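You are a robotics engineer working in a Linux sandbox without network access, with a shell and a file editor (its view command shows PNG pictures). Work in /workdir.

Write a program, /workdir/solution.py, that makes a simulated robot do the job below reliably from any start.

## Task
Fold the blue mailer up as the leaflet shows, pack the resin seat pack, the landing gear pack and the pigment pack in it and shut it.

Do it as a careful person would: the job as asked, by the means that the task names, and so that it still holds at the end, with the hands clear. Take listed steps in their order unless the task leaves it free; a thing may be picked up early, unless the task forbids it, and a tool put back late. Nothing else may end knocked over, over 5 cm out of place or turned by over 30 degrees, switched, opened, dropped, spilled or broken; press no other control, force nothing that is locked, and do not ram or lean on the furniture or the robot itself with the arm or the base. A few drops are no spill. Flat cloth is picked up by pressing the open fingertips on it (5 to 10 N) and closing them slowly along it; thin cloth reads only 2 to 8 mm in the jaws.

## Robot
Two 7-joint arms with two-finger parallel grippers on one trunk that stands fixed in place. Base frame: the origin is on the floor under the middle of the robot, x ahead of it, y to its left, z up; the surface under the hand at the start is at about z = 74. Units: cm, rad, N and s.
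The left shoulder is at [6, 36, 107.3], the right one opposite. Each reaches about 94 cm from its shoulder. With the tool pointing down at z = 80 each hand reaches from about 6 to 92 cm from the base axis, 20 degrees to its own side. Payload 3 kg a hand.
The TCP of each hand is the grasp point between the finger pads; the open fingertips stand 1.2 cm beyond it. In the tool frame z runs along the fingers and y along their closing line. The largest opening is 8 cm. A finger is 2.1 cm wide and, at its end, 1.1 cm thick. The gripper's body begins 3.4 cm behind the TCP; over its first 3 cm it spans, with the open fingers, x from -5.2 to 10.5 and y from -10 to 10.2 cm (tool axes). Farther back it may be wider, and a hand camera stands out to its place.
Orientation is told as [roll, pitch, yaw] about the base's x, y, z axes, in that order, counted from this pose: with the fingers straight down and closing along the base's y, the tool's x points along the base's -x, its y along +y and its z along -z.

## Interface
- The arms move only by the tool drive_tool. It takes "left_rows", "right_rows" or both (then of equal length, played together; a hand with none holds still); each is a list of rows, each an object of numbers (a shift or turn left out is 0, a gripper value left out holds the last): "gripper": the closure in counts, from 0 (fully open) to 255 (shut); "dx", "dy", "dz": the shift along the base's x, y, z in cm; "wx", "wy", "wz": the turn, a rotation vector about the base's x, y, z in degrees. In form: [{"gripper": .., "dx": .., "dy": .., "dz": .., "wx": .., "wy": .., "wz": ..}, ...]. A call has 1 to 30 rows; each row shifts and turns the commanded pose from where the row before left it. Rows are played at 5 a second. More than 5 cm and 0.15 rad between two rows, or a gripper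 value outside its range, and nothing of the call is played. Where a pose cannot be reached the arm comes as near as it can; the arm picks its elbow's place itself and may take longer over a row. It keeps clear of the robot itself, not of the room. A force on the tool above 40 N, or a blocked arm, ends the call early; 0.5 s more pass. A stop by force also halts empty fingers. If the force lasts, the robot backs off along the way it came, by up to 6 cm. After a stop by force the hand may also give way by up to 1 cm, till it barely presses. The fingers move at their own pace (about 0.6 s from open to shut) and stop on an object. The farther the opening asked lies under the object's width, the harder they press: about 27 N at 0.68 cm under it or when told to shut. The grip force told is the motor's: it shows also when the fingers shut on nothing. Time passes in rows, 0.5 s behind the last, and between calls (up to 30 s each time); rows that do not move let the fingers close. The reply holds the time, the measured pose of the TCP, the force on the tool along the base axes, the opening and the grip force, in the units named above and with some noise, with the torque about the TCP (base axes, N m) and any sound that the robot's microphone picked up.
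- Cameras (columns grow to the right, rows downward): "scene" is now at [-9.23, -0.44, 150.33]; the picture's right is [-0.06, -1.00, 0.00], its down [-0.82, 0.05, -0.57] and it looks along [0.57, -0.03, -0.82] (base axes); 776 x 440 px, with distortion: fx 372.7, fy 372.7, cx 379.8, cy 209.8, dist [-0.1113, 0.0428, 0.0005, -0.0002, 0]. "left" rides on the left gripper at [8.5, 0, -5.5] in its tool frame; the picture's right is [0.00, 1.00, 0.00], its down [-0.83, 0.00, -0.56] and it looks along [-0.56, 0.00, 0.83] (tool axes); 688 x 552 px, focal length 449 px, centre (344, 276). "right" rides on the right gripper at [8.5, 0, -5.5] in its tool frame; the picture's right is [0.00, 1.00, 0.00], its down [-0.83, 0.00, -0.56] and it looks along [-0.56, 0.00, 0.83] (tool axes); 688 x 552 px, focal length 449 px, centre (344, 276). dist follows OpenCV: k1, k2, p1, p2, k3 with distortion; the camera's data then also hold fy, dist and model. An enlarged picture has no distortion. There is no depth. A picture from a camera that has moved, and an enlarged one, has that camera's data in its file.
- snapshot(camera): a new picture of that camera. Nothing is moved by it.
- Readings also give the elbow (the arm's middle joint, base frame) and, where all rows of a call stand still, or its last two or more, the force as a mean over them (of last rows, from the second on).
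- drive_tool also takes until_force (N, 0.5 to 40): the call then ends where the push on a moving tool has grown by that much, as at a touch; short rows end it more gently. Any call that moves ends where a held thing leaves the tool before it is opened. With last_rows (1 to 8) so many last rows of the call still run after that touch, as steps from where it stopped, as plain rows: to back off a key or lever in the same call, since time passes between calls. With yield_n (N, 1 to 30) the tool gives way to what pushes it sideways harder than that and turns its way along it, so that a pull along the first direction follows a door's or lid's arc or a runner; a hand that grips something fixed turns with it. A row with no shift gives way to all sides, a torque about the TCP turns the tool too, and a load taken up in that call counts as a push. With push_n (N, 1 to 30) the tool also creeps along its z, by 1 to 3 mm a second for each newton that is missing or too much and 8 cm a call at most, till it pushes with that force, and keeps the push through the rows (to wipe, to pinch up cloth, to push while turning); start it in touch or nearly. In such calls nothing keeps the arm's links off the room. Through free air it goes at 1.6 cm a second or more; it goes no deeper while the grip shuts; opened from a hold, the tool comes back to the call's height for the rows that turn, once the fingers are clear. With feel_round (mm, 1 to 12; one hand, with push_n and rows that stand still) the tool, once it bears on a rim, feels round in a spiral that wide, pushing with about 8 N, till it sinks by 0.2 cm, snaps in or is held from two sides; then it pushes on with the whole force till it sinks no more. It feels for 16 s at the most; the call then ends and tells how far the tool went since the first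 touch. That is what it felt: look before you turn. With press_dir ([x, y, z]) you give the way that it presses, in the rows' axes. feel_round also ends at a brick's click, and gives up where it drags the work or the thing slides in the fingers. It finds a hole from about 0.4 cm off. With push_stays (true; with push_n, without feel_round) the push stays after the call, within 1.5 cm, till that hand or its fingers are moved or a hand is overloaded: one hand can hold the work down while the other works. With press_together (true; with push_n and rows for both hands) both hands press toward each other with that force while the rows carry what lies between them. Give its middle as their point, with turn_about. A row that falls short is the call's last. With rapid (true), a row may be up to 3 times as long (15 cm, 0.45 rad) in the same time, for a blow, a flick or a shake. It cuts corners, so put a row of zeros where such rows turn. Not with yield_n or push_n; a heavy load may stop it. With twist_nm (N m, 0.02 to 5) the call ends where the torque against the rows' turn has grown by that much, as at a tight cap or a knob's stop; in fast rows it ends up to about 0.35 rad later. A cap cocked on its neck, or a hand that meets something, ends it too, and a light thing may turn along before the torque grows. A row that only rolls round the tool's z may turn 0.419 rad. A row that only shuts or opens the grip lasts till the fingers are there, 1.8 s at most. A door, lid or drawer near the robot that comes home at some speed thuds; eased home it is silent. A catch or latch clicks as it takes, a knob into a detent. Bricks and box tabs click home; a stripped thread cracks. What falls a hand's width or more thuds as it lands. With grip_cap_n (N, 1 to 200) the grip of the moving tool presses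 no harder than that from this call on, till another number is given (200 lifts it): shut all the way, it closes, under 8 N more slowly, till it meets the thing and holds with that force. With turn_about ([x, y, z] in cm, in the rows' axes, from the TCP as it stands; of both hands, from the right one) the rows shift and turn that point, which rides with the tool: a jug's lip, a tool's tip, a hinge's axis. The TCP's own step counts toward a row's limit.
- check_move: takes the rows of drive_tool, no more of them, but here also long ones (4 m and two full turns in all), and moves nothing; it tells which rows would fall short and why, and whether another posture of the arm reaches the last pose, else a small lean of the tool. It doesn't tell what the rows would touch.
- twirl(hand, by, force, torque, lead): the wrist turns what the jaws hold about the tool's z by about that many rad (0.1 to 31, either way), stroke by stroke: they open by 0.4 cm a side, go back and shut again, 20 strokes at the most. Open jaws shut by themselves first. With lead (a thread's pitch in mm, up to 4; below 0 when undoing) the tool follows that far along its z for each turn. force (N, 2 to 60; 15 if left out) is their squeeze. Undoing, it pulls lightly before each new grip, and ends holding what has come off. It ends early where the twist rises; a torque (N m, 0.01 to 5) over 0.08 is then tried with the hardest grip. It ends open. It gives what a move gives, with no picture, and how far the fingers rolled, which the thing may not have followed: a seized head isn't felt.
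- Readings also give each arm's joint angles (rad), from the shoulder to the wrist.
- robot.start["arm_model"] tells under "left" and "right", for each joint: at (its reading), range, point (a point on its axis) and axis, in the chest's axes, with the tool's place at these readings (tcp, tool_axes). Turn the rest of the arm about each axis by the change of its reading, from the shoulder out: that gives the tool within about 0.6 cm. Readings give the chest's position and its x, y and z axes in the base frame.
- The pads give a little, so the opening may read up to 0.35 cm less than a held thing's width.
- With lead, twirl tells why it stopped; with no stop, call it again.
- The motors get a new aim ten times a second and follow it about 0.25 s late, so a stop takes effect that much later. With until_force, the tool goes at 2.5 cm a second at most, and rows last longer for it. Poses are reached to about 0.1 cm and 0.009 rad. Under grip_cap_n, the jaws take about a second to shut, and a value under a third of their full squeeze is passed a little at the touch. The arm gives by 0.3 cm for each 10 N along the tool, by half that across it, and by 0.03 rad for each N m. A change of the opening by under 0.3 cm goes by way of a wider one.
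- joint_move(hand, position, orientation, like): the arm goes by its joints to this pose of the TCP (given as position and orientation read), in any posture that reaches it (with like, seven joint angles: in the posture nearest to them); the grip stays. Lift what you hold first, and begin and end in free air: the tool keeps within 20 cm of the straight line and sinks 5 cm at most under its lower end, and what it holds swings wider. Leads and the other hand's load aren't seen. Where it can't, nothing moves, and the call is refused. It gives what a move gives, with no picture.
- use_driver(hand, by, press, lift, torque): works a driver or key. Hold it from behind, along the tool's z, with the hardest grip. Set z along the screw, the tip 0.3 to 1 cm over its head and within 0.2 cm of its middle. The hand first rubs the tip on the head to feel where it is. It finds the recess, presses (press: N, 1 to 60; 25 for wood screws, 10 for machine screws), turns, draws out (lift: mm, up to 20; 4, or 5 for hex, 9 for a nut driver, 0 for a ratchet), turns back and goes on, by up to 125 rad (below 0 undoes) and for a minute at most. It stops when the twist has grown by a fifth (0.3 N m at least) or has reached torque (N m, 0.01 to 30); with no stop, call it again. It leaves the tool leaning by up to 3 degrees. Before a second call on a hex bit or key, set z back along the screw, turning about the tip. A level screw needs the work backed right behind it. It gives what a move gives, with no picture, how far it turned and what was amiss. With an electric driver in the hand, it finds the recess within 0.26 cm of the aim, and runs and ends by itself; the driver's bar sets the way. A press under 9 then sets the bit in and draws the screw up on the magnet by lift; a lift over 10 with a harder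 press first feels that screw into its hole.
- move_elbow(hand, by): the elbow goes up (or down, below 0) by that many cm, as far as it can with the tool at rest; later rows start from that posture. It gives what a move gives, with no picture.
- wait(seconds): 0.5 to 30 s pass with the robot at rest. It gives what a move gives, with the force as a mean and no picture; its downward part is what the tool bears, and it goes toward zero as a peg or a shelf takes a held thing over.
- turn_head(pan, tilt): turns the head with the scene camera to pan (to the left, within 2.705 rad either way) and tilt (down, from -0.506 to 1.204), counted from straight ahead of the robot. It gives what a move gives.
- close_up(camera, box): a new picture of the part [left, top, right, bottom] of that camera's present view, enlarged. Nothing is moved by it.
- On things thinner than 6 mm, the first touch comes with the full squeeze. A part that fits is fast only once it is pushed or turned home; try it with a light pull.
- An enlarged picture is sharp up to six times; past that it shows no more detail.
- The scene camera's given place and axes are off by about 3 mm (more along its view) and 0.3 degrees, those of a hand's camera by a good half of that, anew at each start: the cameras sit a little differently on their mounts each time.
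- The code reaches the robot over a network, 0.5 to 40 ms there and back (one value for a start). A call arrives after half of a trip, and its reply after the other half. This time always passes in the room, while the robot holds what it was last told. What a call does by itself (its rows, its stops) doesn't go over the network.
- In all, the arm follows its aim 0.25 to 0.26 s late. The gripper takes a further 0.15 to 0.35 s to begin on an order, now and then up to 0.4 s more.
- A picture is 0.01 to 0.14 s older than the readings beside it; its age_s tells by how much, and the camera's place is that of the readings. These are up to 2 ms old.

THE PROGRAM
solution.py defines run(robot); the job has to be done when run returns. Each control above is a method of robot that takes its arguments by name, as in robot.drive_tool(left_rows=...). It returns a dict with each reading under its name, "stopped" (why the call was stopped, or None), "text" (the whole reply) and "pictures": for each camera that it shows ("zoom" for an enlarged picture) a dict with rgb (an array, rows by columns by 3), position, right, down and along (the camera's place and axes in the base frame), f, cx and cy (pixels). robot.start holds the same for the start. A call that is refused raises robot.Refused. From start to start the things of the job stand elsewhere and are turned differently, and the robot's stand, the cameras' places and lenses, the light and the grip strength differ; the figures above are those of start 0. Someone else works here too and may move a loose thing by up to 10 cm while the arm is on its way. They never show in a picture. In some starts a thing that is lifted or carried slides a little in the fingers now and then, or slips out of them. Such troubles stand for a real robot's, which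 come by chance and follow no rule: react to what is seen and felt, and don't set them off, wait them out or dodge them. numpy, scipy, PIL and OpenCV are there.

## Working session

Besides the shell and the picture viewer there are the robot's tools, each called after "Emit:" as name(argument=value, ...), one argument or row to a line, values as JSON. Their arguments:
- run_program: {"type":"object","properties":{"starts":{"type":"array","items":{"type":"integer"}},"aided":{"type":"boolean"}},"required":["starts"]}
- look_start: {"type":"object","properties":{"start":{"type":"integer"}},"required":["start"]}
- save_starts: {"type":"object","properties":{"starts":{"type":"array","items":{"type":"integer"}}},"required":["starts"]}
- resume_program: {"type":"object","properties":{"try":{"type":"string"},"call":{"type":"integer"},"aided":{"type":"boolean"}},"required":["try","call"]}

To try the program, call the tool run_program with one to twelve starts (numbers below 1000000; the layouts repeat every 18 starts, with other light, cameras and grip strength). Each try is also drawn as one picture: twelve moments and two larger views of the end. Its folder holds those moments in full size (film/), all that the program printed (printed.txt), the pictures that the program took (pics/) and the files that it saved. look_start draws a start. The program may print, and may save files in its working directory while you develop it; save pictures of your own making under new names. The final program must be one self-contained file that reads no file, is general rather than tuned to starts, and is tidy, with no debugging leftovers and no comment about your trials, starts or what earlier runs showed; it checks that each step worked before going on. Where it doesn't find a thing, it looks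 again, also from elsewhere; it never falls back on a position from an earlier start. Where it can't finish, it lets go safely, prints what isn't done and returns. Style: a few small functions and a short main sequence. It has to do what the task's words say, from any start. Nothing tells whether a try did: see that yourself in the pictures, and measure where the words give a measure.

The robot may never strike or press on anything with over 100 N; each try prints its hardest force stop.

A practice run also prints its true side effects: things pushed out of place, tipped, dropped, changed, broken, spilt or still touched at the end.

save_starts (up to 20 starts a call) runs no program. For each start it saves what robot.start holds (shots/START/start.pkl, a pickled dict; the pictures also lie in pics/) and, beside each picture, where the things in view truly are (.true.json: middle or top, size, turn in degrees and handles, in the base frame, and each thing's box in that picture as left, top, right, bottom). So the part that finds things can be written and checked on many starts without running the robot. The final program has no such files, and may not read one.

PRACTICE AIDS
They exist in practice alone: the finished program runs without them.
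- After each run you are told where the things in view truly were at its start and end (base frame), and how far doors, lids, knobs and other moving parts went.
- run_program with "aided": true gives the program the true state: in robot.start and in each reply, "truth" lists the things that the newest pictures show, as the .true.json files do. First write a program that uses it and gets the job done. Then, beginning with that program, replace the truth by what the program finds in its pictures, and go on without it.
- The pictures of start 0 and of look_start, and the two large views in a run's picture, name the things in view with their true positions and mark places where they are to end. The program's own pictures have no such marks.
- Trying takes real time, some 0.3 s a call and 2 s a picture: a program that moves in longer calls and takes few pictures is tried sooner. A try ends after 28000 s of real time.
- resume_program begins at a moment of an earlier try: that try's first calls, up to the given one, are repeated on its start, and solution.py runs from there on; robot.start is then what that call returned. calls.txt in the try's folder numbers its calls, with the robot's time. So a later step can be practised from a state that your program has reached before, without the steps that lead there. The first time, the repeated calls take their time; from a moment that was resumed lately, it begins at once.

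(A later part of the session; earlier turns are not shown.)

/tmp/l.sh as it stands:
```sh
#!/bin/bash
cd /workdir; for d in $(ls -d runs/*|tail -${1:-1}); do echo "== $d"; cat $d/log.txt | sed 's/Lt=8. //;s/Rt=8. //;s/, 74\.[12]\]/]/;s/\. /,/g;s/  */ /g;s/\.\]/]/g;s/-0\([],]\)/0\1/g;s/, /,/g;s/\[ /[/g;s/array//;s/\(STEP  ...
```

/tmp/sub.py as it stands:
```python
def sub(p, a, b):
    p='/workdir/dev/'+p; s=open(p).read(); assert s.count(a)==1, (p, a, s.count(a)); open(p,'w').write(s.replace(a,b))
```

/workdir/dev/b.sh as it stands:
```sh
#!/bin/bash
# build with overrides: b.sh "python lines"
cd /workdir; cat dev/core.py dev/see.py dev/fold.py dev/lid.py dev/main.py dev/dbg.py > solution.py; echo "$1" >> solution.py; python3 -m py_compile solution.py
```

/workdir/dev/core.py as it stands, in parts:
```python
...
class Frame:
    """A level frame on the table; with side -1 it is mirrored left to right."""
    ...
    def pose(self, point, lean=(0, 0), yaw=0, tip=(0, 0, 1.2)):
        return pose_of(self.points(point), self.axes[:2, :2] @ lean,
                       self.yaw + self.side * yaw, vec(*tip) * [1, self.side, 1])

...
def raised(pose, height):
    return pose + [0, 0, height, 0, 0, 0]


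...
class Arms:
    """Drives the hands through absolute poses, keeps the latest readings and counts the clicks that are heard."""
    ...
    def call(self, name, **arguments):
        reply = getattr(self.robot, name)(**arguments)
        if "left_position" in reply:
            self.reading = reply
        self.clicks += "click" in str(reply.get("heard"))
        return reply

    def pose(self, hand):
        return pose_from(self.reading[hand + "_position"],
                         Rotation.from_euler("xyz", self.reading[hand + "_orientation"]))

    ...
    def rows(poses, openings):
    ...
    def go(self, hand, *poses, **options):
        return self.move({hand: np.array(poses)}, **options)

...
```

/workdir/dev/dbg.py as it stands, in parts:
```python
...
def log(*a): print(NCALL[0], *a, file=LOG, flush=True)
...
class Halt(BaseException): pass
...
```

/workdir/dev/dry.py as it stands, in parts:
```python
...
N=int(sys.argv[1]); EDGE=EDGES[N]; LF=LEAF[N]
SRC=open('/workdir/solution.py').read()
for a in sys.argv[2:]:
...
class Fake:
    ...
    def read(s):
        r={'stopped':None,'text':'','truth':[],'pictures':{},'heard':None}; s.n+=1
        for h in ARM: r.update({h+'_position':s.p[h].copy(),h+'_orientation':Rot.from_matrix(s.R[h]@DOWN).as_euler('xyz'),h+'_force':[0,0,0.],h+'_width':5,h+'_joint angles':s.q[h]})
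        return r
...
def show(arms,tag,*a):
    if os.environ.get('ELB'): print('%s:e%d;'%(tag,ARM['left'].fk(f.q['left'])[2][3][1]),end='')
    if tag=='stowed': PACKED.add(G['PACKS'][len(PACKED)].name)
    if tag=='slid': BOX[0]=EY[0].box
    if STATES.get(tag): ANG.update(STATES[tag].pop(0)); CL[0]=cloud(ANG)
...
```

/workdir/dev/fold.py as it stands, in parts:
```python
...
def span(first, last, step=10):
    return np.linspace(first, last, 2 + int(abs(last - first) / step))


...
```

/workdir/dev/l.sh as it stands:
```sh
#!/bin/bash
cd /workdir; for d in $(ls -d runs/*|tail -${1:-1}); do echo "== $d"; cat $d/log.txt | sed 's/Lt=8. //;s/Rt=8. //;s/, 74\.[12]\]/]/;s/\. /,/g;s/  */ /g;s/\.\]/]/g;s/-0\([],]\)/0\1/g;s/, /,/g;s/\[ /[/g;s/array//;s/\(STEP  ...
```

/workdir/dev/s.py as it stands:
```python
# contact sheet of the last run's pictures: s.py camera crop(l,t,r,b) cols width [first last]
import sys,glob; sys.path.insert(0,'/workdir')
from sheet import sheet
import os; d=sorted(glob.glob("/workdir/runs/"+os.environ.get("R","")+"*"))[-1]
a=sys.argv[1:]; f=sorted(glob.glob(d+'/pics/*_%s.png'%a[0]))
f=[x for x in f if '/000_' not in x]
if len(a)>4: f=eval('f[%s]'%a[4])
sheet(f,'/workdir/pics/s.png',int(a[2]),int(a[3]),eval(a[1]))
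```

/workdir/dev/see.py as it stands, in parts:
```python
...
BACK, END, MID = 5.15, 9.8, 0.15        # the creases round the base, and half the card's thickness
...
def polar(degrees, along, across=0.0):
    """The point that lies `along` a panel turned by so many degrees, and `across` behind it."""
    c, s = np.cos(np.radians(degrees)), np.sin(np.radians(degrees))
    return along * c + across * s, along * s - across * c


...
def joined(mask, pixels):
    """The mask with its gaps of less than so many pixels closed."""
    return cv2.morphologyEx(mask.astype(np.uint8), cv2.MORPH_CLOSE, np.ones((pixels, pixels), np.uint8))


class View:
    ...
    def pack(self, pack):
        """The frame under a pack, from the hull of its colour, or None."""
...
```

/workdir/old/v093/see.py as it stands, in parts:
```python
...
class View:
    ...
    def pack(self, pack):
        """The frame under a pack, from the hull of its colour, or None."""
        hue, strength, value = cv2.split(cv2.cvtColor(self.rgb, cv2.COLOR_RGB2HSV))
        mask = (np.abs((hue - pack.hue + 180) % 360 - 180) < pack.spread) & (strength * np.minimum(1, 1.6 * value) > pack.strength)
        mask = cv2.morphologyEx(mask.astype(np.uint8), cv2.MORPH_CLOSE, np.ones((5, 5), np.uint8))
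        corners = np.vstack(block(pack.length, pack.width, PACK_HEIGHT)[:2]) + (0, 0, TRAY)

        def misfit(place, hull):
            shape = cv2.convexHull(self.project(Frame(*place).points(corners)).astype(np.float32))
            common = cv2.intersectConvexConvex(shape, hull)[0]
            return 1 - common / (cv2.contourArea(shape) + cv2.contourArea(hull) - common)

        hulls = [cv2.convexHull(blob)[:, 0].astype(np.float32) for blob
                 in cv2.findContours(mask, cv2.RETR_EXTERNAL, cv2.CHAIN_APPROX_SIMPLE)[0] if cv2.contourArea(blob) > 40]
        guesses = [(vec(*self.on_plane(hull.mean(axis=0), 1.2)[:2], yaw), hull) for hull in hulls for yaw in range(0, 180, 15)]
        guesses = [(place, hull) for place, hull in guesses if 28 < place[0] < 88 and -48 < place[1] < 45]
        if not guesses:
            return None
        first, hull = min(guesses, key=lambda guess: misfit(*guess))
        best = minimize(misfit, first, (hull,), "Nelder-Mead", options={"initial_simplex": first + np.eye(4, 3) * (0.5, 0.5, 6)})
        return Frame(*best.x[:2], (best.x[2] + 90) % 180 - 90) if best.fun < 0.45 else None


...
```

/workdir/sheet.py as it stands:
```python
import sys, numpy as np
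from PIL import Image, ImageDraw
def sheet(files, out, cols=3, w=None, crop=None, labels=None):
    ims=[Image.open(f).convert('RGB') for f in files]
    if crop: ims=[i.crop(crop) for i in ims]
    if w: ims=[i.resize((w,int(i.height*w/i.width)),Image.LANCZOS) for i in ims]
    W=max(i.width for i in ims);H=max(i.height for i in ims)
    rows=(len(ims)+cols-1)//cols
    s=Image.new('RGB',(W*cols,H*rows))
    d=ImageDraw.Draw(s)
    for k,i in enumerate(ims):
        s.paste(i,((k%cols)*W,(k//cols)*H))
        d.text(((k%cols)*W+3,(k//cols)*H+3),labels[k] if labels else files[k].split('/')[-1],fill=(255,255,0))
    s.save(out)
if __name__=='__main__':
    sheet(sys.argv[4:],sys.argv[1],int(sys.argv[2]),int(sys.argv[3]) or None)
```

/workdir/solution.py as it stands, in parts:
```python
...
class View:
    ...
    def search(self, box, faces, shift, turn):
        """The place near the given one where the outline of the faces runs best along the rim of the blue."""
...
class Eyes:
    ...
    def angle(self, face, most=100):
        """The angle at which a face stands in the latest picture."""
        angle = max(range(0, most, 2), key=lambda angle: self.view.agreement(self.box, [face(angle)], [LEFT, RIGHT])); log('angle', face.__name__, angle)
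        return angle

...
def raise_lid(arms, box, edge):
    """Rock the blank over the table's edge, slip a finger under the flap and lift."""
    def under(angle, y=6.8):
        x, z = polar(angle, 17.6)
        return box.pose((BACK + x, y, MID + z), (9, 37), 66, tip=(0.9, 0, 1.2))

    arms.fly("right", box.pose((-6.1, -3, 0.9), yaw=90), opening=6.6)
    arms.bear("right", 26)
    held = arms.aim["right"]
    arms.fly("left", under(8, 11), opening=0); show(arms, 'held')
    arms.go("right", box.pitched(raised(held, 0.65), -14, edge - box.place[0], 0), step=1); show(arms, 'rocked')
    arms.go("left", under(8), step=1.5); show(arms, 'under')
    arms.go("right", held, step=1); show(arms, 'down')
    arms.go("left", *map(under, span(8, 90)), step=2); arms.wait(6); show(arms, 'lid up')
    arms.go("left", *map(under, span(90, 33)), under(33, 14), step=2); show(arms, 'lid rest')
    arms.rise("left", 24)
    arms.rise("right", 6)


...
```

```bash
cd /workdir; cat > dev/x3.py <<'E'
def run(robot):
    arms = Arms(robot); box = Frame(45.37, 21.04, -1.57)
    def under(angle):
        reach, depth = np.interp(angle, [55, 60, 150], [5.8, 4.7, 4.4]), np.interp(angle, [0, 25, 55, 60], [2.0, 1.7, 1.2, 0])
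        x, z = polar(angle, reach, MID)
        lean = np.interp(angle, [15, 55, 90, 130, 160], [-30, -35, -35, -30, -25]), np.interp(angle, [50, 130], [-11, -24])
        return box.pose((-BACK - x, np.interp(angle, [30, 95, 135], [-4.5, -6, -7.8]), MID + z), lean, 90, tip=(0, 4, 1.2 - depth))
    arms.aim['right'] = raised(under(0), -0.7)
    got = []
    class Fake:
        def drive_tool(self, **k): got.append(k); raise Halt()
    arms.robot = Fake()
    try: arms.go("right", *map(under, span(0, 148, 5)), step=1)
    except Halt: pass
    arms.robot = robot; rows = got[0]['right_rows']
    for part in [rows[:22]] + [[r] for r in rows[22:]]:
        r = arms.call('drive_tool', right_rows=part); log(r['stopped'], arms.pose('left'), r['left_ft_torque']); show(arms, 'row')
E
dev/b.sh "$(cat dev/x3.py)"
```

```text
(no output)
```

Emit:
resume_program(
  try="104_start35",
  call=84,
  aided=true,
)

```text
start 35: the program ran to its end; ended at 154 s after 18 calls; force stops 0; side effects: mailer is still touched; mailer front is still touched; picture: runs/107_start35/film.png
truly, at the start (base frame, cm): blue mailer middle [59.2, 12.9, 74.1], turned -61.0 degrees; resin seat pack middle [59.9, -29.9, 75.2], turned 139.0 degrees; blue mailer inside top [59.6, 13.1, 74.3], turned -61.0 degrees; landing gear pack middle [64.3, -24.3, 75.2], turned 142.0 degrees; pigment pack middle [68.8, -18.6, 75.2], turned 145.0 degrees; blue mailer front wall middle [52.2, 9.0, 74.1], turned to 0.0 degrees (shut 90.0, open 0.0); blue mailer left front ear middle [46.7, 19.4, 74.1], turned to -0.0 degrees (shut 90.0, open 0.0); blue mailer left outer wall middle [53.1, 24.0, 74.1], turned to -0.0 degrees (shut 90.0, open 0.0); spares tray middle [64.3, -24.3,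 74.4], turned 142.0 degrees; blue mailer left wall top middle [51.6, 26.9, 74.1], turned to -0.0 degrees (shut 90.0, open 0.0); blue mailer back wall middle [66.3, 16.7, 74.1], turned to -0.0 degrees (shut 90.0, open 0.0); blue mailer left back ear middle [60.5, 27.0, 74.1], turned to 0.0 degrees (shut 90.0, open 0.0); blue mailer left inner wall middle [50.1, 29.6, 74.1], turned to -0.0 degrees (shut 90.0, open 0.0); blue mailer right front ear middle [57.9, -1.2, 74.1], turned to -0.0 degrees (shut 90.0, open 0.0); blue mailer right outer wall middle [65.4, 1.7, 74.1], turned to -0.0 degrees (shut 90.0, open 0.0); blue mailer right back ear middle [71.8, 6.4, 74.1], turned to 0.0 degrees (shut 90.0, open 0.0)
truly, at the end (base frame, cm): blue mailer middle [46.0, 20.9, 74.1], turned -88.0 degrees; resin seat pack middle [59.9, -29.9, 75.2], turned 139.0 degrees; blue mailer inside top [46.4, 20.9, 74.3], turned -88.0 degrees; landing gear pack middle [64.3, -24.3, 75.2], turned 142.0 degrees; blue mailer right front ear middle [43.2, 9.0, 76.3], turned to 0.6 degrees (shut 90.0, open 0.0); blue mailer front wall middle [42.7, 20.8, 76.4], turned to 129.1 degrees (shut 90.0, open 0.0); blue mailer right outer wall middle [46.6, 8.2, 74.1], turned to 0.0 degrees (shut 90.0, open 0.0); blue mailer left outer wall middle [45.5, 33.6, 74.2], turned to 0.1 degrees (shut 90.0, open 0.0); blue mailer left front ear middle [42.1, 32.5, 76.3], turned to 0.2 degrees (shut 90.0, open 0.0); blue mailer back wall middle [53.3, 21.2, 76.2], turned to 44.1 degrees (shut 90.0, open 0.0); blue mailer right back ear middle [53.7, 9.5, 76.1], turned to 0.1 degrees (shut 90.0, open 0.0); blue mailer left back ear middle [52.6, 32.9, 76.1], turned to 1.1 degrees (shut 90.0, open 0.0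); blue mailer right wall top middle [46.7, 4.9, 74.2], turned to 0.1 degrees (shut 90.0, open 0.0); blue mailer left wall top middle [45.3, 36.9, 74.2], turned to 0.0 degrees (shut 90.0, open 0.0); blue mailer right inner wall middle [46.9, 1.8, 74.2], turned to 0.0 degrees (shut 90.0, open 0.0); blue mailer right lid wing middle [59.4, 10.7, 81.7], turned to 0.1 degrees (shut 90.0, open 0.0)
truly, parts that move: blue mailer front wall turns from 90 (shut) to 0 (open) degrees: 0 at the start, -1.3 to 129.1 on the way, 129.1 at the end; blue mailer left front ear turns from 90 (shut) to 0 (open) degrees: -0 at the start, -0 to 0.2 on the way, 0.2 at the end; blue mailer left outer wall turns from 90 (shut) to 0 (open) degrees: -0 at the start, -0 to 0.1 on the way, 0.1 at the end; blue mailer left wall top turns from 90 (shut) to 0 (open) degrees: -0 at the start, -0 to -0 on the way, 0 at the end; blue mailer back wall turns from 90 (shut) to 0 (open) degrees: -0 at the start, -0 to 46.3 on the way, 44.1 at the end; blue mailer left back ear turns from 90 (shut) to 0 (open) degrees: 0 at the start, 0 to 1.1 on the way, 1.1 at the end; blue mailer left inner wall turns from 90 (shut) to 0 (open) degrees: -0 at the start, -0 to -0 on the way, -0 at the end; blue mailer right front ear turns from 90 (shut) to 0 (open) degrees: -0 at the start, -0 to 1.3 on the way, 0.6 at the end
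```

```bash
cd /workdir; /tmp/l.sh 1
```

```text
== runs/107_start35
2 None [46.67 26.22 75.78 21.51 10.61 4.42] [0.03,-0.16,0.02]
3 row | B=44 F=86 | [46.0,20.9] -88.0 0 FL [4,-3,23] FR [-5,2,1] w 0.00 8.01 e52
4 None [46.67 26.22 75.78 21.51 10.61 4.42] [0.0,-0.18,0.02]
5 row | B=44 F=90 | [46.0,20.9] -88.0 0 FL [5,-4,24] FR [-4,1,1] w 0.00 8.01 e52
6 None [46.67 26.22 75.78 21.51 10.61 4.42] [0.0,-0.11,-0.01]
7 row | B=44 F=96 | [46.0,20.9] -88.0 0 FL [5,-3,23] FR [-4,1,1] w 0.00 8.01 e52
8 None [46.67 26.23 75.78 21.51 10.61 4.42] [-0.03,-0.17,0.01]
9 row | B=44 F=101 | [46.0,20.9] -88.0 0 FL [3,-2,23] FR [-4,-1,2] w 0.00 8.01 e52
10 None [46.67 26.23 75.78 21.51 10.61 4.42] [0.01,-0.17,-0.03]
11 row | B=44 F=105 | [46.0,20.9] -88.0 0 FL [5,-3,22] FR [-4,-1,2] w 0.00 8.01 e52
12 None [46.67 26.23 75.78 21.51 10.61 4.42] [0.02,-0.14,-0.01]
13 row | B=44 F=112 | [46.0,20.9] -88.0 0 FL [4,-4,23] FR [-4,1,3] w 0.00 8.01 e52
14 None [46.67 26.23 75.78 21.51 10.61 4.42] [0.04,-0.19,-0.01]
15 row | B=44 F=118 | [46.0,20.9] -88.0 0 FL [4,-3,24] FR [-4,2,3] w 0.00 8.01 e52
16 None [46.67 26.23 75.78 21.51 10.61 4.42] [-0.01,-0.15,-0.02]
17 row | B=44 F=123 | [46.0,20.9] -88.0 0 FL [4,-3,23] FR [-4,3,4] w 0.00 8.01 e52
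18 None [46.66 26.23 75.78 21.51 10.61 4.42] [0.01,-0.2,0.0]
19 row | B=44 F=129 | [46.0,20.9] -88.0 0 FL [4,-4,23] FR [-3,2,4] w 0.00 8.01 e52
```

```bash
cd /workdir; cat > dev/final.py <<'E'
import re
HEAD = '''"""Folds the blue mailer from its flat blank, packs the three packs in it and shuts it.

One hand holds the card while the other turns a crease. Card springs back, so creases are pressed past their angle.
Every step starts from a new picture, checks its own result, and is taken up again if that is not right.
"""
'''
s = HEAD + ''.join(open('/workdir/dev/%s.py' % n).read() for n in ('core', 'see', 'fold', 'lid', 'main'))
def cut(line):
    while True:
        m = re.search(r'(; |^\s+)(show|log|halt|steps = pick_steps)\(', line)
        if not m: return line
        depth, k = 1, m.end()
        while depth:
            depth += {'(': 1, ')': -1}.get(line[k], 0); k += 1
        if m[1] == '; ': line = line[:m.start()] + line[k:]
        elif line[k:].startswith('; '): line = m[1] + line[k + 2:]
        else: return None
out = []
for line in s.split('\n'):
    line = cut(line)
    if line is None: continue
    if re.search(r'\); arms\.', line):
        pad = re.match(r'\s*', line)[0]; line = line.replace('); arms.', ')\n' + pad + 'arms.')
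    out.append(line)
s = re.sub(r'\n{4,}', '\n\n\n', '\n'.join(out)).rstrip() + '\n'
s = re.sub(r'(\n +)(\w+) = ([^\n]*)\1return \2\n', r'\1return \3\n', s)
open('/workdir/solution.py', 'w').write(s)
E
python3 dev/final.py; python3 -m py_compile solution.py; python3 -m pyflakes solution.py 2>&1 | head; wc solution.py; grep -n "show\|log(\|halt\|; " solution.py; awk 'length>130' solution.py | wc -l; awk 'length>130' solution.py
```

```text
python3.13: No module named pyflakes
  964  5095 43271 solution.py
76:    """A level frame on the table; with side -1 it is mirrored left to right."""
144:        """Play a list of poses (or one pose) for each hand; tells whether the move was stopped."""
297:    """A picture with its camera; `error` is the shift and the turn of the camera on its mount."""
336:        """Points on those edges of the faces that should show against the table."""
419:        """The mailer's frame, from the faces that lie firm; the lid, at about that angle, and loose faces may hide them."""
439:        """Whether the latest picture shows blue at all these points of the mailer's frame."""
490:        light = np.median(np.log(self.view.sample(self.view.rgb[..., 2], grid) + 0.05), axis=1)
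503:    """The grip on the front wall, which stands at that angle; the hand leans out of the other's way."""
606:    """The outer finger behind the ear; the hand swings round the lid's wing as the ear turns."""
3
        mask = (np.abs((hue - pack.hue + 180) % 360 - 180) < pack.spread) & (strength * np.minimum(1, 1.6 * value) > pack.strength)
                 in cv2.findContours(joined(mask, 5), cv2.RETR_EXTERNAL, cv2.CHAIN_APPROX_SIMPLE)[0] if cv2.contourArea(blob) > 40]
        return box.pose((-BACK - x, np.interp(angle, [30, 95, 135], [-4.5, -6, -7.8]), MID + z), lean, 90, tip=(0, 4, 1.2 - depth))
```

```bash
cd /workdir; python3 - <<'E'
exec(open('/tmp/sub.py').read())
sub('see.py', """        mask = (np.abs((hue - pack.hue + 180) % 360 - 180) < pack.spread) & (strength * np.minimum(1, 1.6 * value) > pack.strength)
""", """        vivid = strength * np.minimum(1, 1.6 * value) > pack.strength
        mask = joined(vivid & (np.abs((hue - pack.hue + 180) % 360 - 180) < pack.spread), 5)
""")
sub('see.py', "in cv2.findContours(joined(mask, 5), ", "in cv2.findContours(mask, ")
sub('fold.py', """        return box.pose((-BACK - x, np.interp(angle, [30, 95, 135], [-4.5, -6, -7.8]), MID + z), lean, 90, tip=(0, 4, 1.2 - depth))
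""", """        y = np.interp(angle, [30, 95, 135], [-4.5, -6, -7.8])
        return box.pose((-BACK - x, y, MID + z), lean, 90, tip=(0, 4, 1.2 - depth))
""")
E
cat > dev/names.py <<'E'
import symtable, builtins, ast
s=open('/workdir/solution.py').read(); top=symtable.symtable(s,'s','exec'); G={x.get_name() for x in top.get_symbols() if x.is_assigned() or x.is_imported() or x.is_namespace()}; used=set()
def walk(t):
    for x in t.get_symbols():
        if x.is_global() and x.is_referenced():
            used.add(x.get_name())
            if x.get_name() not in G and not hasattr(builtins,x.get_name()): print('undefined',x.get_name(),t.get_name())
        if t.get_type()=='function' and x.is_local() and not x.is_referenced() and not x.get_name().startswith(('_','.')) and not any(x.get_name() in [y.get_name() for y in c.get_symbols()] for c in t.get_children()): print('unused local',x.get_name(),t.get_name())
    for c in t.get_children(): walk(c)
walk(top); print('unused',G-used)
T=ast.parse(s); attrs={n.attr for n in ast.walk(T) if isinstance(n,ast.Attribute)}
print('unused methods',[f.name for c in T.body if isinstance(c,ast.ClassDef) for f in c.body if isinstance(f,ast.FunctionDef) and f.name not in attrs and f.name!='__init__'])
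E
python3 dev/final.py; python3 dev/names.py; cp solution.py old/v108.py
```

```text
unused local points search
unused local self calibration_poses
unused local box fold_back_ear
unused local frame tips
unused local gap tips
unused local height tips
unused local places play
unused local arms lambda
unused {'run'}
unused methods []
```

Emit:
run_program(
  starts=[100,101,102,103,104,105,106,107,108,109,110,111],
)

```text
start 100: the program ran to its end; ended at 862 s after 385 calls; force stops 0; side effects: none; picture: runs/108_start100/film.png
truly, at the start (base frame, cm): blue mailer middle [53.7, 10.1, 74.1], turned -76.0 degrees; resin seat pack middle [72.4, -33.8, 75.2], turned -159.0 degrees; blue mailer inside top [54.1, 10.2, 74.3], turned -76.0 degrees; landing gear pack middle [69.5, -27.3, 75.2], turned -156.0 degrees; pigment pack middle [66.5, -20.7, 75.2], turned -153.0 degrees; blue mailer left back ear middle [58.6, 23.4, 74.1], turned to 0.0 degrees (shut 90.0, open 0.0); blue mailer left outer wall middle [50.7, 22.5, 74.1], turned to -0.0 degrees (shut 90.0, open 0.0); blue mailer back wall middle [61.5, 12.0, 74.1], turned to -0.0 degrees (shut 90.0, open 0.0); blue mailer left wall top middle [49.9, 25.6, 74.1], turned to -0.0 degrees (shut 90.0, open 0.0); blue mailer left lid wing middle [66.7, 24.4, 74.1], turned to 0.0 degrees (shut 90.0, open 0.0); blue mailer left inner wall middle [49.2, 28.7, 74.1], turned to 0.0 degrees (shut 90.0, open 0.0); blue mailer left front ear middle [43.2, 19.6, 74.1], turned to -0.0 degrees (shut 90.0, open 0.0); blue mailer lid middle [69.2, 13.9, 74.1], turned to -0.0 degrees (shut 90.0, open 0.0); blue mailer front wall middle [45.9, 8.2, 74.1], turned to -0.0 degrees (shut 90.0, open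 0.0); blue mailer right back ear middle [64.2, 0.6, 74.1], turned to 0.0 degrees (shut 90.0, open 0.0); blue mailer tuck flap middle [76.5, 15.7, 74.1], turned to -0.0 degrees (shut 90.0, open 0.0)
truly, at the end (base frame, cm): blue mailer middle [51.7, 30.1, 74.1], turned -98.0 degrees; blue mailer left wall top middle [53.1, 39.5, 80.0], turned to 83.9 degrees (shut 90.0, open 0.0); blue mailer left outer wall middle [53.1, 39.8, 77.1], turned to 89.5 degrees (shut 90.0, open 0.0); blue mailer left inner wall middle [53.0, 39.1, 77.2], turned to 95.3 degrees (shut 90.0, open 0.0); blue mailer lid middle [51.7, 30.1, 79.7], turned to 91.4 degrees (shut 90.0, open 0.0); blue mailer front wall middle [46.5, 30.8, 77.0], turned to 89.0 degrees (shut 90.0, open 0.0); blue mailer tuck flap middle [46.8, 30.8, 76.9], turned to 88.2 degrees (shut 90.0, open 0.0); blue mailer back wall middle [56.7, 29.3, 77.1], turned to 91.3 degrees (shut 90.0, open 0.0); spares tray middle [69.5, -27.3, 74.4], turned -156.0 degrees; blue mailer right wall top middle [50.3, 20.6, 80.0], turned to 87.0 degrees (shut 90.0, open 0.0); blue mailer right lid wing middle [50.5, 21.6, 77.6], turned to 93.4 degrees (shut 90.0, open 0.0); blue mailer right inner wall middle [50.3, 21.0, 77.2], turned to 92.3 degrees (shut 90.0, open 0.0); blue mailer right outer wall middle [50.2, 20.3, 77.1], turned to 89.5 degrees (shut 90.0, open 0.0)
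truly, parts that move: blue mailer left back ear turns from 90 (shut) to 0 (open) degrees: 0 at the start, -28.4 to 171.3 on the way, 89.5 at the end; blue mailer left outer wall turns from 90 (shut) to 0 (open) degrees: -0 at the start, -0.1 to 90.5 on the way, 89.5 at the end; blue mailer back wall turns from 90 (shut) to 0 (open) degrees: -0 at the start, -0.2 to 148.3 on the way, 91.3 at the end; blue mailer left wall top turns from 90 (shut) to 0 (open) degrees: -0 at the start, -0 to 93.5 on the way, 83.9 at the end; blue mailer left lid wing turns from 90 (shut) to 0 (open) degrees: 0 at the start, -3.4 to 172 on the way, 95.8 at the end; blue mailer left inner wall turns from 90 (shut) to 0 (open) degrees: 0 at the start, 0 to 110.1 on the way, 95.3 at the end; blue mailer left front ear turns from 90 (shut) to 0 (open) degrees: -0 at the start, -21.7 to 172.1 on the way, 89.4 at the end; blue mailer lid turns from 90 (shut) to 0 (open) degrees: -0 at the start, -13.5 to 91.4 on the way, 91.4 at the end
The mailer is folded, packed and shut.

start 101: the program ran to its end; ended at 848 s after 384 calls; force stops 0; side effects: none; picture: runs/108_start101/film.png
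truly, at the start (base frame, cm): blue mailer middle [62.0, 11.0, 74.1], turned -70.0 degrees; resin seat pack middle [57.0, -34.4, 75.2], turned 116.0 degrees; blue mailer inside top [62.4, 11.1, 74.3], turned -70.0 degrees; landing gear pack middle [63.2, -30.9, 75.2], turned 119.0 degrees; pigment pack middle [69.5, -27.3, 75.2], turned 122.0 degrees; blue mailer front wall middle [54.5, 8.2, 74.1], turned to 0.0 degrees (shut 90.0, open 0.0); blue mailer left outer wall middle [57.6, 22.9, 74.1], turned to -0.0 degrees (shut 90.0, open 0.0); blue mailer left front ear middle [50.5, 19.2, 74.1], turned to -0.0 degrees (shut 90.0, open 0.0); blue mailer left wall top middle [56.5, 26.0, 74.1], turned to -0.0 degrees (shut 90.0, open 0.0); blue mailer back wall middle [69.6, 13.8, 74.1], turned to -0.0 degrees (shut 90.0, open 0.0); blue mailer left back ear middle [65.4, 24.7, 74.1], turned to 0.0 degrees (shut 90.0, open 0.0); spares tray middle [63.2, -30.9, 74.4], turned 119.0 degrees; blue mailer left inner wall middle [55.4, 28.9, 74.1], turned to -0.0 degrees (shut 90.0, open 0.0); blue mailer right front ear middle [58.6, -2.8, 74.1], turned to -0.0 degrees (shut 90.0, open 0.0); blue mailer right outer wall middle [66.4, -1.0, 74.1], turned to -0.0 degrees (shut 90.0, open 0.0); blue mailer lid middle [77.0, 16.5, 74.1], turned to -0.0 degrees (shut 90.0, open 0.0)
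truly, at the end (base frame, cm): blue mailer middle [52.2, 30.2, 74.1], turned -98.0 degrees; blue mailer left wall top middle [53.6, 39.6, 80.0], turned to 83.0 degrees (shut 90.0, open 0.0); blue mailer left outer wall middle [53.6, 39.9, 77.1], turned to 89.6 degrees (shut 90.0, open 0.0); blue mailer left inner wall middle [53.5, 39.2, 77.2], turned to 96.3 degrees (shut 90.0, open 0.0); blue mailer lid middle [52.3, 30.2, 79.7], turned to 91.3 degrees (shut 90.0, open 0.0); blue mailer front wall middle [47.1, 30.9, 77.0], turned to 89.0 degrees (shut 90.0, open 0.0); blue mailer tuck flap middle [47.4, 30.9, 76.9], turned to 88.2 degrees (shut 90.0, open 0.0); spares tray middle [63.2, -30.9, 74.4], turned 119.0 degrees; blue mailer back wall middle [57.3, 29.4, 77.1], turned to 91.3 degrees (shut 90.0, open 0.0); blue mailer right wall top middle [50.9, 20.7, 80.0], turned to 87.0 degrees (shut 90.0, open 0.0); blue mailer right lid wing middle [51.1, 21.7, 77.6], turned to 93.2 degrees (shut 90.0, open 0.0); blue mailer right inner wall middle [50.9, 21.1, 77.2], turned to 92.3 degrees (shut 90.0, open 0.0); blue mailer right outer wall middle [50.8, 20.4, 77.1], turned to 89.5 degrees (shut 90.0, open 0.0)
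truly, parts that move: blue mailer front wall turns from 90 (shut) to 0 (open) degrees: 0 at the start, -9.2 to 142.5 on the way, 89 at the end; blue mailer left outer wall turns from 90 (shut) to 0 (open) degrees: -0 at the start, -0 to 90.4 on the way, 89.6 at the end; blue mailer left front ear turns from 90 (shut) to 0 (open) degrees: -0 at the start, -17.2 to 172 on the way, 89.5 at the end; blue mailer left wall top turns from 90 (shut) to 0 (open) degrees: -0 at the start, -0.4 to 92.6 on the way, 83 at the end; blue mailer back wall turns from 90 (shut) to 0 (open) degrees: -0 at the start, -0.3 to 146 on the way, 91.3 at the end; blue mailer left back ear turns from 90 (shut) to 0 (open) degrees: 0 at the start, -23.1 to 172 on the way, 89.5 at the end; blue mailer left inner wall turns from 90 (shut) to 0 (open) degrees: -0 at the start, -0.4 to 109.2 on the way, 96.3 at the end; blue mailer right front ear turns from 90 (shut) to 0 (open) degrees: -0 at the start, -17.2 to 172 on the way, 89.4 at the end
The mailer is folded, packed and shut.

start 102: the program ran to its end; ended at 883 s after 393 calls; force stops 0; side effects: none; picture: runs/108_start102/film.png
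truly, at the start (base frame, cm): blue mailer middle [48.0, 9.7, 74.1], turned -61.0 degrees; resin seat pack middle [45.7, -29.9, 75.2], turned 118.0 degrees; blue mailer inside top [48.3, 9.9, 74.3], turned -61.0 degrees; landing gear pack middle [51.8, -26.2, 75.2], turned 121.0 degrees; pigment pack middle [58.0, -22.5, 75.2], turned 124.0 degrees; spares tray middle [51.8, -26.2, 74.4], turned 121.0 degrees; blue mailer front wall middle [41.0, 5.8, 74.1], turned to 0.0 degrees (shut 90.0, open 0.0); blue mailer left front ear middle [35.4, 16.1, 74.1], turned to -0.0 degrees (shut 90.0, open 0.0); blue mailer right front ear middle [46.8, -4.4, 74.1], turned to -0.0 degrees (shut 90.0, open 0.0); blue mailer left outer wall middle [41.8, 20.9, 74.1], turned to -0.0 degrees (shut 90.0, open 0.0); blue mailer right outer wall middle [54.2, -1.4, 74.1], turned to -0.0 degrees (shut 90.0, open 0.0); blue mailer back wall middle [55.0, 13.7, 74.1], turned to -0.0 degrees (shut 90.0, open 0.0); blue mailer left wall top middle [40.2, 23.7, 74.1], turned to -0.0 degrees (shut 90.0, open 0.0); blue mailer right wall top middle [55.8, -4.2, 74.1], turned to -0.0 degrees (shut 90.0, open 0.0); blue mailer left back ear middle [49.2, 23.8, 74.1], turned to 0.0 degrees (shut 90.0, open 0.0); blue mailer right back ear middle [60.6, 3.4, 74.1], turned to 0.0 degrees (shut 90.0, open 0.0)
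truly, at the end (base frame, cm): blue mailer middle [47.7, 29.9, 74.1], turned -98.0 degrees; blue mailer left wall top middle [49.1, 39.4, 80.0], turned to 85.9 degrees (shut 90.0, open 0.0); blue mailer left outer wall middle [49.1, 39.7, 77.1], turned to 89.5 degrees (shut 90.0, open 0.0); blue mailer left inner wall middle [49.0, 39.0, 77.2], turned to 93.4 degrees (shut 90.0, open 0.0); spares tray middle [51.8, -26.2, 74.4], turned 121.0 degrees; blue mailer lid middle [47.8, 29.9, 79.7], turned to 91.4 degrees (shut 90.0, open 0.0); blue mailer front wall middle [42.6, 30.7, 77.0], turned to 89.0 degrees (shut 90.0, open 0.0); blue mailer tuck flap middle [42.9, 30.6, 76.9], turned to 88.2 degrees (shut 90.0, open 0.0); blue mailer back wall middle [52.8, 29.2, 77.1], turned to 91.3 degrees (shut 90.0, open 0.0); blue mailer right wall top middle [46.4, 20.5, 80.0], turned to 87.7 degrees (shut 90.0, open 0.0); blue mailer right lid wing middle [46.6, 21.7, 77.6], turned to 101.2 degrees (shut 90.0, open 0.0); blue mailer right inner wall middle [46.4, 20.9, 77.2], turned to 91.6 degrees (shut 90.0, open 0.0); blue mailer right outer wall middle [46.3, 20.2, 77.1], turned to 89.5 degrees (shut 90.0, open 0.0)
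truly, parts that move: blue mailer front wall turns from 90 (shut) to 0 (open) degrees: 0 at the start, -7.7 to 144.5 on the way, 89 at the end; blue mailer left front ear turns from 90 (shut) to 0 (open) degrees: -0 at the start, -22.6 to 172 on the way, 89.5 at the end; blue mailer right front ear turns from 90 (shut) to 0 (open) degrees: -0 at the start, -22.6 to 172 on the way, 89.5 at the end; blue mailer left outer wall turns from 90 (shut) to 0 (open) degrees: -0 at the start, -0.1 to 90.4 on the way, 89.5 at the end; blue mailer right outer wall turns from 90 (shut) to 0 (open) degrees: -0 at the start, -1.1 to 90.4 on the way, 89.5 at the end; blue mailer back wall turns from 90 (shut) to 0 (open) degrees: -0 at the start, -0.2 to 149.4 on the way, 91.3 at the end; blue mailer left wall top turns from 90 (shut) to 0 (open) degrees: -0 at the start, -0 to 92 on the way, 85.9 at the end; blue mailer right wall top turns from 90 (shut) to 0 (open) degrees: -0 at the start, -0.5 to 89.3 on the way, 87.7 at the end
The mailer is folded, packed and shut.

start 103: the program ran to its end; ended at 851 s after 383 calls; force stops 0; side effects: none; picture: runs/108_start103/film.png
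truly, at the start (base frame, cm): blue mailer middle [53.3, 16.5, 74.1], turned -83.0 degrees; resin seat pack middle [51.8, -32.4, 75.2], turned 169.0 degrees; blue mailer inside top [53.7, 16.5, 74.3], turned -83.0 degrees; landing gear pack middle [52.7, -25.3, 75.2], turned 172.0 degrees; pigment pack middle [53.7, -18.2, 75.2], turned 175.0 degrees; spares tray middle [52.7, -25.3, 74.4], turned 172.0 degrees; blue mailer front wall middle [45.4, 15.4, 74.1], turned to 0.0 degrees (shut 90.0, open 0.0); blue mailer back wall middle [61.3, 17.5, 74.1], turned to -0.0 degrees (shut 90.0, open 0.0); blue mailer right front ear middle [47.0, 3.8, 74.1], turned to -0.0 degrees (shut 90.0, open 0.0); blue mailer right outer wall middle [55.0, 3.8, 74.1], turned to -0.0 degrees (shut 90.0, open 0.0); blue mailer left front ear middle [44.0, 27.1, 74.1], turned to -0.0 degrees (shut 90.0, open 0.0); blue mailer left outer wall middle [51.7, 29.1, 74.1], turned to -0.0 degrees (shut 90.0, open 0.0); blue mailer right wall top middle [55.4, 0.6, 74.1], turned to -0.0 degrees (shut 90.0, open 0.0); blue mailer right back ear middle [62.7, 5.9, 74.1], turned to 0.0 degrees (shut 90.0, open 0.0); blue mailer left back ear middle [59.7, 29.1, 74.1], turned to 0.0 degrees (shut 90.0, open 0.0); blue mailer left wall top middle [51.3, 32.3, 74.1], turned to -0.0 degrees (shut 90.0, open 0.0)
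truly, at the end (base frame, cm): blue mailer middle [47.5, 30.1, 74.1], turned -97.0 degrees; blue mailer left wall top middle [48.7, 39.5, 80.0], turned to 83.7 degrees (shut 90.0, open 0.0); blue mailer left outer wall middle [48.7, 39.8, 77.1], turned to 89.5 degrees (shut 90.0, open 0.0); blue mailer left inner wall middle [48.6, 39.1, 77.2], turned to 95.6 degrees (shut 90.0, open 0.0); spares tray middle [52.7, -25.3, 74.4], turned 172.0 degrees; blue mailer lid middle [47.6, 30.1, 79.7], turned to 91.3 degrees (shut 90.0, open 0.0); blue mailer front wall middle [42.4, 30.7, 77.0], turned to 89.0 degrees (shut 90.0, open 0.0); blue mailer tuck flap middle [42.7, 30.7, 76.9], turned to 88.2 degrees (shut 90.0, open 0.0); blue mailer back wall middle [52.6, 29.5, 77.1], turned to 91.3 degrees (shut 90.0, open 0.0); blue mailer right wall top middle [46.4, 20.6, 80.0], turned to 87.5 degrees (shut 90.0, open 0.0); blue mailer right lid wing middle [46.6, 21.6, 77.6], turned to 93.7 degrees (shut 90.0, open 0.0); blue mailer right inner wall middle [46.4, 21.0, 77.2], turned to 91.8 degrees (shut 90.0, open 0.0); blue mailer right outer wall middle [46.3, 20.3, 77.1], turned to 89.5 degrees (shut 90.0, open 0.0)
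truly, parts that move: blue mailer front wall turns from 90 (shut) to 0 (open) degrees: 0 at the start, -9.1 to 144.1 on the way, 89 at the end; blue mailer back wall turns from 90 (shut) to 0 (open) degrees: -0 at the start, -0.2 to 149.3 on the way, 91.3 at the end; blue mailer right front ear turns from 90 (shut) to 0 (open) degrees: -0 at the start, -21.5 to 172 on the way, 89.4 at the end; blue mailer right outer wall turns from 90 (shut) to 0 (open) degrees: -0 at the start, -0.9 to 90.5 on the way, 89.5 at the end; blue mailer left front ear turns from 90 (shut) to 0 (open) degrees: -0 at the start, -21.5 to 172 on the way, 89.4 at the end; blue mailer left outer wall turns from 90 (shut) to 0 (open) degrees: -0 at the start, -0 to 90.5 on the way, 89.5 at the end; blue mailer right wall top turns from 90 (shut) to 0 (open) degrees: -0 at the start, -0.4 to 88.1 on the way, 87.5 at the end; blue mailer right back ear turns from 90 (shut) to 0 (open) degrees: 0 at the start, -32.9 to 162.1 on the way, 89.4 at the end
The mailer is folded, packed and shut.

start 104: the program ran to its end; ended at 846 s after 381 calls; force stops 0; side effects: none; picture: runs/108_start104/film.png
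truly, at the start (base frame, cm): blue mailer middle [55.0, 15.7, 74.1], turned -54.0 degrees; resin seat pack middle [53.3, -33.9, 75.2], turned 155.0 degrees; blue mailer inside top [55.3, 15.9, 74.3], turned -54.0 degrees; landing gear pack middle [56.0, -27.3, 75.2], turned 158.0 degrees; pigment pack middle [58.7, -20.6, 75.2], turned 161.0 degrees; spares tray middle [56.0, -27.3, 74.4], turned 158.0 degrees; blue mailer lid middle [67.9, 25.0, 74.1], turned to -0.0 degrees (shut 90.0, open 0.0); blue mailer back wall middle [61.5, 20.4, 74.1], turned to -0.0 degrees (shut 90.0, open 0.0); blue mailer left lid wing middle [61.6, 33.8, 74.1], turned to 0.0 degrees (shut 90.0, open 0.0); blue mailer tuck flap middle [74.0, 29.4, 74.1], turned to -0.0 degrees (shut 90.0, open 0.0); blue mailer left back ear middle [54.5, 29.9, 74.1], turned to 0.0 degrees (shut 90.0, open 0.0); blue mailer right lid wing middle [74.3, 16.2, 74.1], turned to 0.0 degrees (shut 90.0, open 0.0); blue mailer right back ear middle [68.2, 10.8, 74.1], turned to 0.0 degrees (shut 90.0, open 0.0); blue mailer left outer wall middle [47.5, 26.1, 74.1], turned to -0.0 degrees (shut 90.0, open 0.0); blue mailer right outer wall middle [62.4, 5.4, 74.1], turned to -0.0 degrees (shut 90.0, open 0.0); mailer leaflet middle [82.3, -10.9, 87.3], turned -96.0 degrees
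truly, at the end (base frame, cm): blue mailer middle [47.9, 30.1, 74.1], turned -97.0 degrees; blue mailer left wall top middle [49.1, 39.6, 80.0], turned to 81.6 degrees (shut 90.0, open 0.0); blue mailer left outer wall middle [49.1, 39.9, 77.1], turned to 89.6 degrees (shut 90.0, open 0.0); blue mailer left inner wall middle [49.1, 39.2, 77.2], turned to 97.6 degrees (shut 90.0, open 0.0); spares tray middle [56.0, -27.3, 74.4], turned 158.0 degrees; blue mailer lid middle [48.0, 30.1, 79.7], turned to 91.4 degrees (shut 90.0, open 0.0); blue mailer front wall middle [42.8, 30.7, 77.0], turned to 89.0 degrees (shut 90.0, open 0.0); blue mailer tuck flap middle [43.1, 30.7, 76.9], turned to 88.2 degrees (shut 90.0, open 0.0); blue mailer back wall middle [53.0, 29.5, 77.1], turned to 91.3 degrees (shut 90.0, open 0.0); blue mailer right wall top middle [46.8, 20.7, 80.0], turned to 80.6 degrees (shut 90.0, open 0.0); blue mailer right lid wing middle [47.0, 21.6, 77.6], turned to 92.8 degrees (shut 90.0, open 0.0); blue mailer right inner wall middle [46.8, 21.0, 77.2], turned to 98.6 degrees (shut 90.0, open 0.0); blue mailer right outer wall middle [46.7, 20.3, 77.1], turned to 89.6 degrees (shut 90.0, open 0.0)
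truly, parts that move: blue mailer lid turns from 90 (shut) to 0 (open) degrees: -0 at the start, -12.7 to 91.4 on the way, 91.4 at the end; blue mailer back wall turns from 90 (shut) to 0 (open) degrees: -0 at the start, -0.2 to 148.1 on the way, 91.3 at the end; blue mailer left lid wing turns from 90 (shut) to 0 (open) degrees: 0 at the start, -2.1 to 172 on the way, 93.2 at the end; blue mailer tuck flap turns from 90 (shut) to 0 (open) degrees: -0 at the start, -0.3 to 116.1 on the way, 88.2 at the end; blue mailer left back ear turns from 90 (shut) to 0 (open) degrees: 0 at the start, -27.8 to 171.6 on the way, 89.5 at the end; blue mailer right lid wing turns from 90 (shut) to 0 (open) degrees: 0 at the start, -12.4 to 172 on the way, 92.8 at the end; blue mailer right back ear turns from 90 (shut) to 0 (open) degrees: 0 at the start, -27.8 to 164.4 on the way, 89.5 at the end; blue mailer left outer wall turns from 90 (shut) to 0 (open) degrees: -0 at the start, -0 to 90.4 on the way, 89.6 at the end
The mailer is folded, packed and shut.

start 105: the program ran to its end; ended at 835 s after 381 calls; force stops 0; side effects: none; picture: runs/108_start105/film.png
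truly, at the start (base frame, cm): blue mailer middle [62.5, 12.3, 74.1], turned -87.0 degrees; resin seat pack middle [56.3, -24.8, 75.2], turned 94.0 degrees; blue mailer inside top [62.9, 12.3, 74.3], turned -87.0 degrees; landing gear pack middle [63.5, -23.9, 75.2], turned 97.0 degrees; pigment pack middle [70.6, -23.0, 75.2], turned 100.0 degrees; spares tray middle [63.5, -23.9, 74.4], turned 97.0 degrees; blue mailer front wall middle [54.5, 11.8, 74.1], turned to 0.0 degrees (shut 90.0, open 0.0); blue mailer left front ear middle [54.0, 23.6, 74.1], turned to -0.0 degrees (shut 90.0, open 0.0); blue mailer left outer wall middle [61.9, 25.0, 74.1], turned to -0.0 degrees (shut 90.0, open 0.0); blue mailer right inner wall middle [63.5, -6.9, 74.1], turned to -0.0 degrees (shut 90.0, open 0.0); blue mailer right front ear middle [55.3, 0.1, 74.1], turned to -0.0 degrees (shut 90.0, open 0.0); blue mailer left wall top middle [61.7, 28.2, 74.1], turned to -0.0 degrees (shut 90.0, open 0.0); blue mailer right wall top middle [63.4, -3.7, 74.1], turned to -0.0 degrees (shut 90.0, open 0.0); blue mailer back wall middle [70.6, 12.7, 74.1], turned to -0.0 degrees (shut 90.0, open 0.0); blue mailer left inner wall middle [61.6, 31.4, 74.1], turned to -0.0 degrees (shut 90.0, open 0.0); blue mailer left back ear middle [69.8, 24.4, 74.1], turned to 0.0 degrees (shut 90.0, open 0.0)
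truly, at the end (base frame, cm): blue mailer middle [57.3, 29.9, 74.1], turned -97.0 degrees; blue mailer left wall top middle [58.5, 39.4, 80.0], turned to 81.6 degrees (shut 90.0, open 0.0); blue mailer left outer wall middle [58.6, 39.7, 77.1], turned to 89.6 degrees (shut 90.0, open 0.0); blue mailer left inner wall middle [58.5, 39.0, 77.2], turned to 97.6 degrees (shut 90.0, open 0.0); blue mailer lid middle [57.4, 29.9, 79.7], turned to 91.4 degrees (shut 90.0, open 0.0); blue mailer front wall middle [52.2, 30.6, 77.0], turned to 89.2 degrees (shut 90.0, open 0.0); blue mailer tuck flap middle [52.5, 30.5, 76.9], turned to 88.1 degrees (shut 90.0, open 0.0); spares tray middle [63.5, -23.9, 74.4], turned 97.0 degrees; blue mailer back wall middle [62.4, 29.3, 77.1], turned to 91.2 degrees (shut 90.0, open 0.0); blue mailer right wall top middle [56.2, 20.5, 80.0], turned to 85.3 degrees (shut 90.0, open 0.0); blue mailer right lid wing middle [56.4, 21.4, 77.6], turned to 93.5 degrees (shut 90.0, open 0.0); blue mailer right inner wall middle [56.2, 20.9, 77.2], turned to 93.9 degrees (shut 90.0, open 0.0); blue mailer right outer wall middle [56.1, 20.2, 77.1], turned to 89.5 degrees (shut 90.0, open 0.0)
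truly, parts that move: blue mailer front wall turns from 90 (shut) to 0 (open) degrees: 0 at the start, -8.1 to 143.1 on the way, 89.2 at the end; blue mailer left front ear turns from 90 (shut) to 0 (open) degrees: -0 at the start, -18.7 to 172 on the way, 89.5 at the end; blue mailer left outer wall turns from 90 (shut) to 0 (open) degrees: -0 at the start, -0.1 to 90.3 on the way, 89.6 at the end; blue mailer right inner wall turns from 90 (shut) to 0 (open) degrees: -0 at the start, -0 to 109.9 on the way, 93.9 at the end; blue mailer right front ear turns from 90 (shut) to 0 (open) degrees: -0 at the start, -18.7 to 172 on the way, 89.4 at the end; blue mailer left wall top turns from 90 (shut) to 0 (open) degrees: -0 at the start, -0 to 93.3 on the way, 81.6 at the end; blue mailer right wall top turns from 90 (shut) to 0 (open) degrees: -0 at the start, -0.4 to 86.4 on the way, 85.3 at the end; blue mailer back wall turns from 90 (shut) to 0 (open) degrees: -0 at the start, -0.2 to 146.7 on the way, 91.2 at the end
The mailer is folded, packed and shut.

start 106: the program ran to its end; ended at 666 s after 311 calls; force stops 3, the hardest at 44 N; side effects: none; picture: runs/108_start106/film.png
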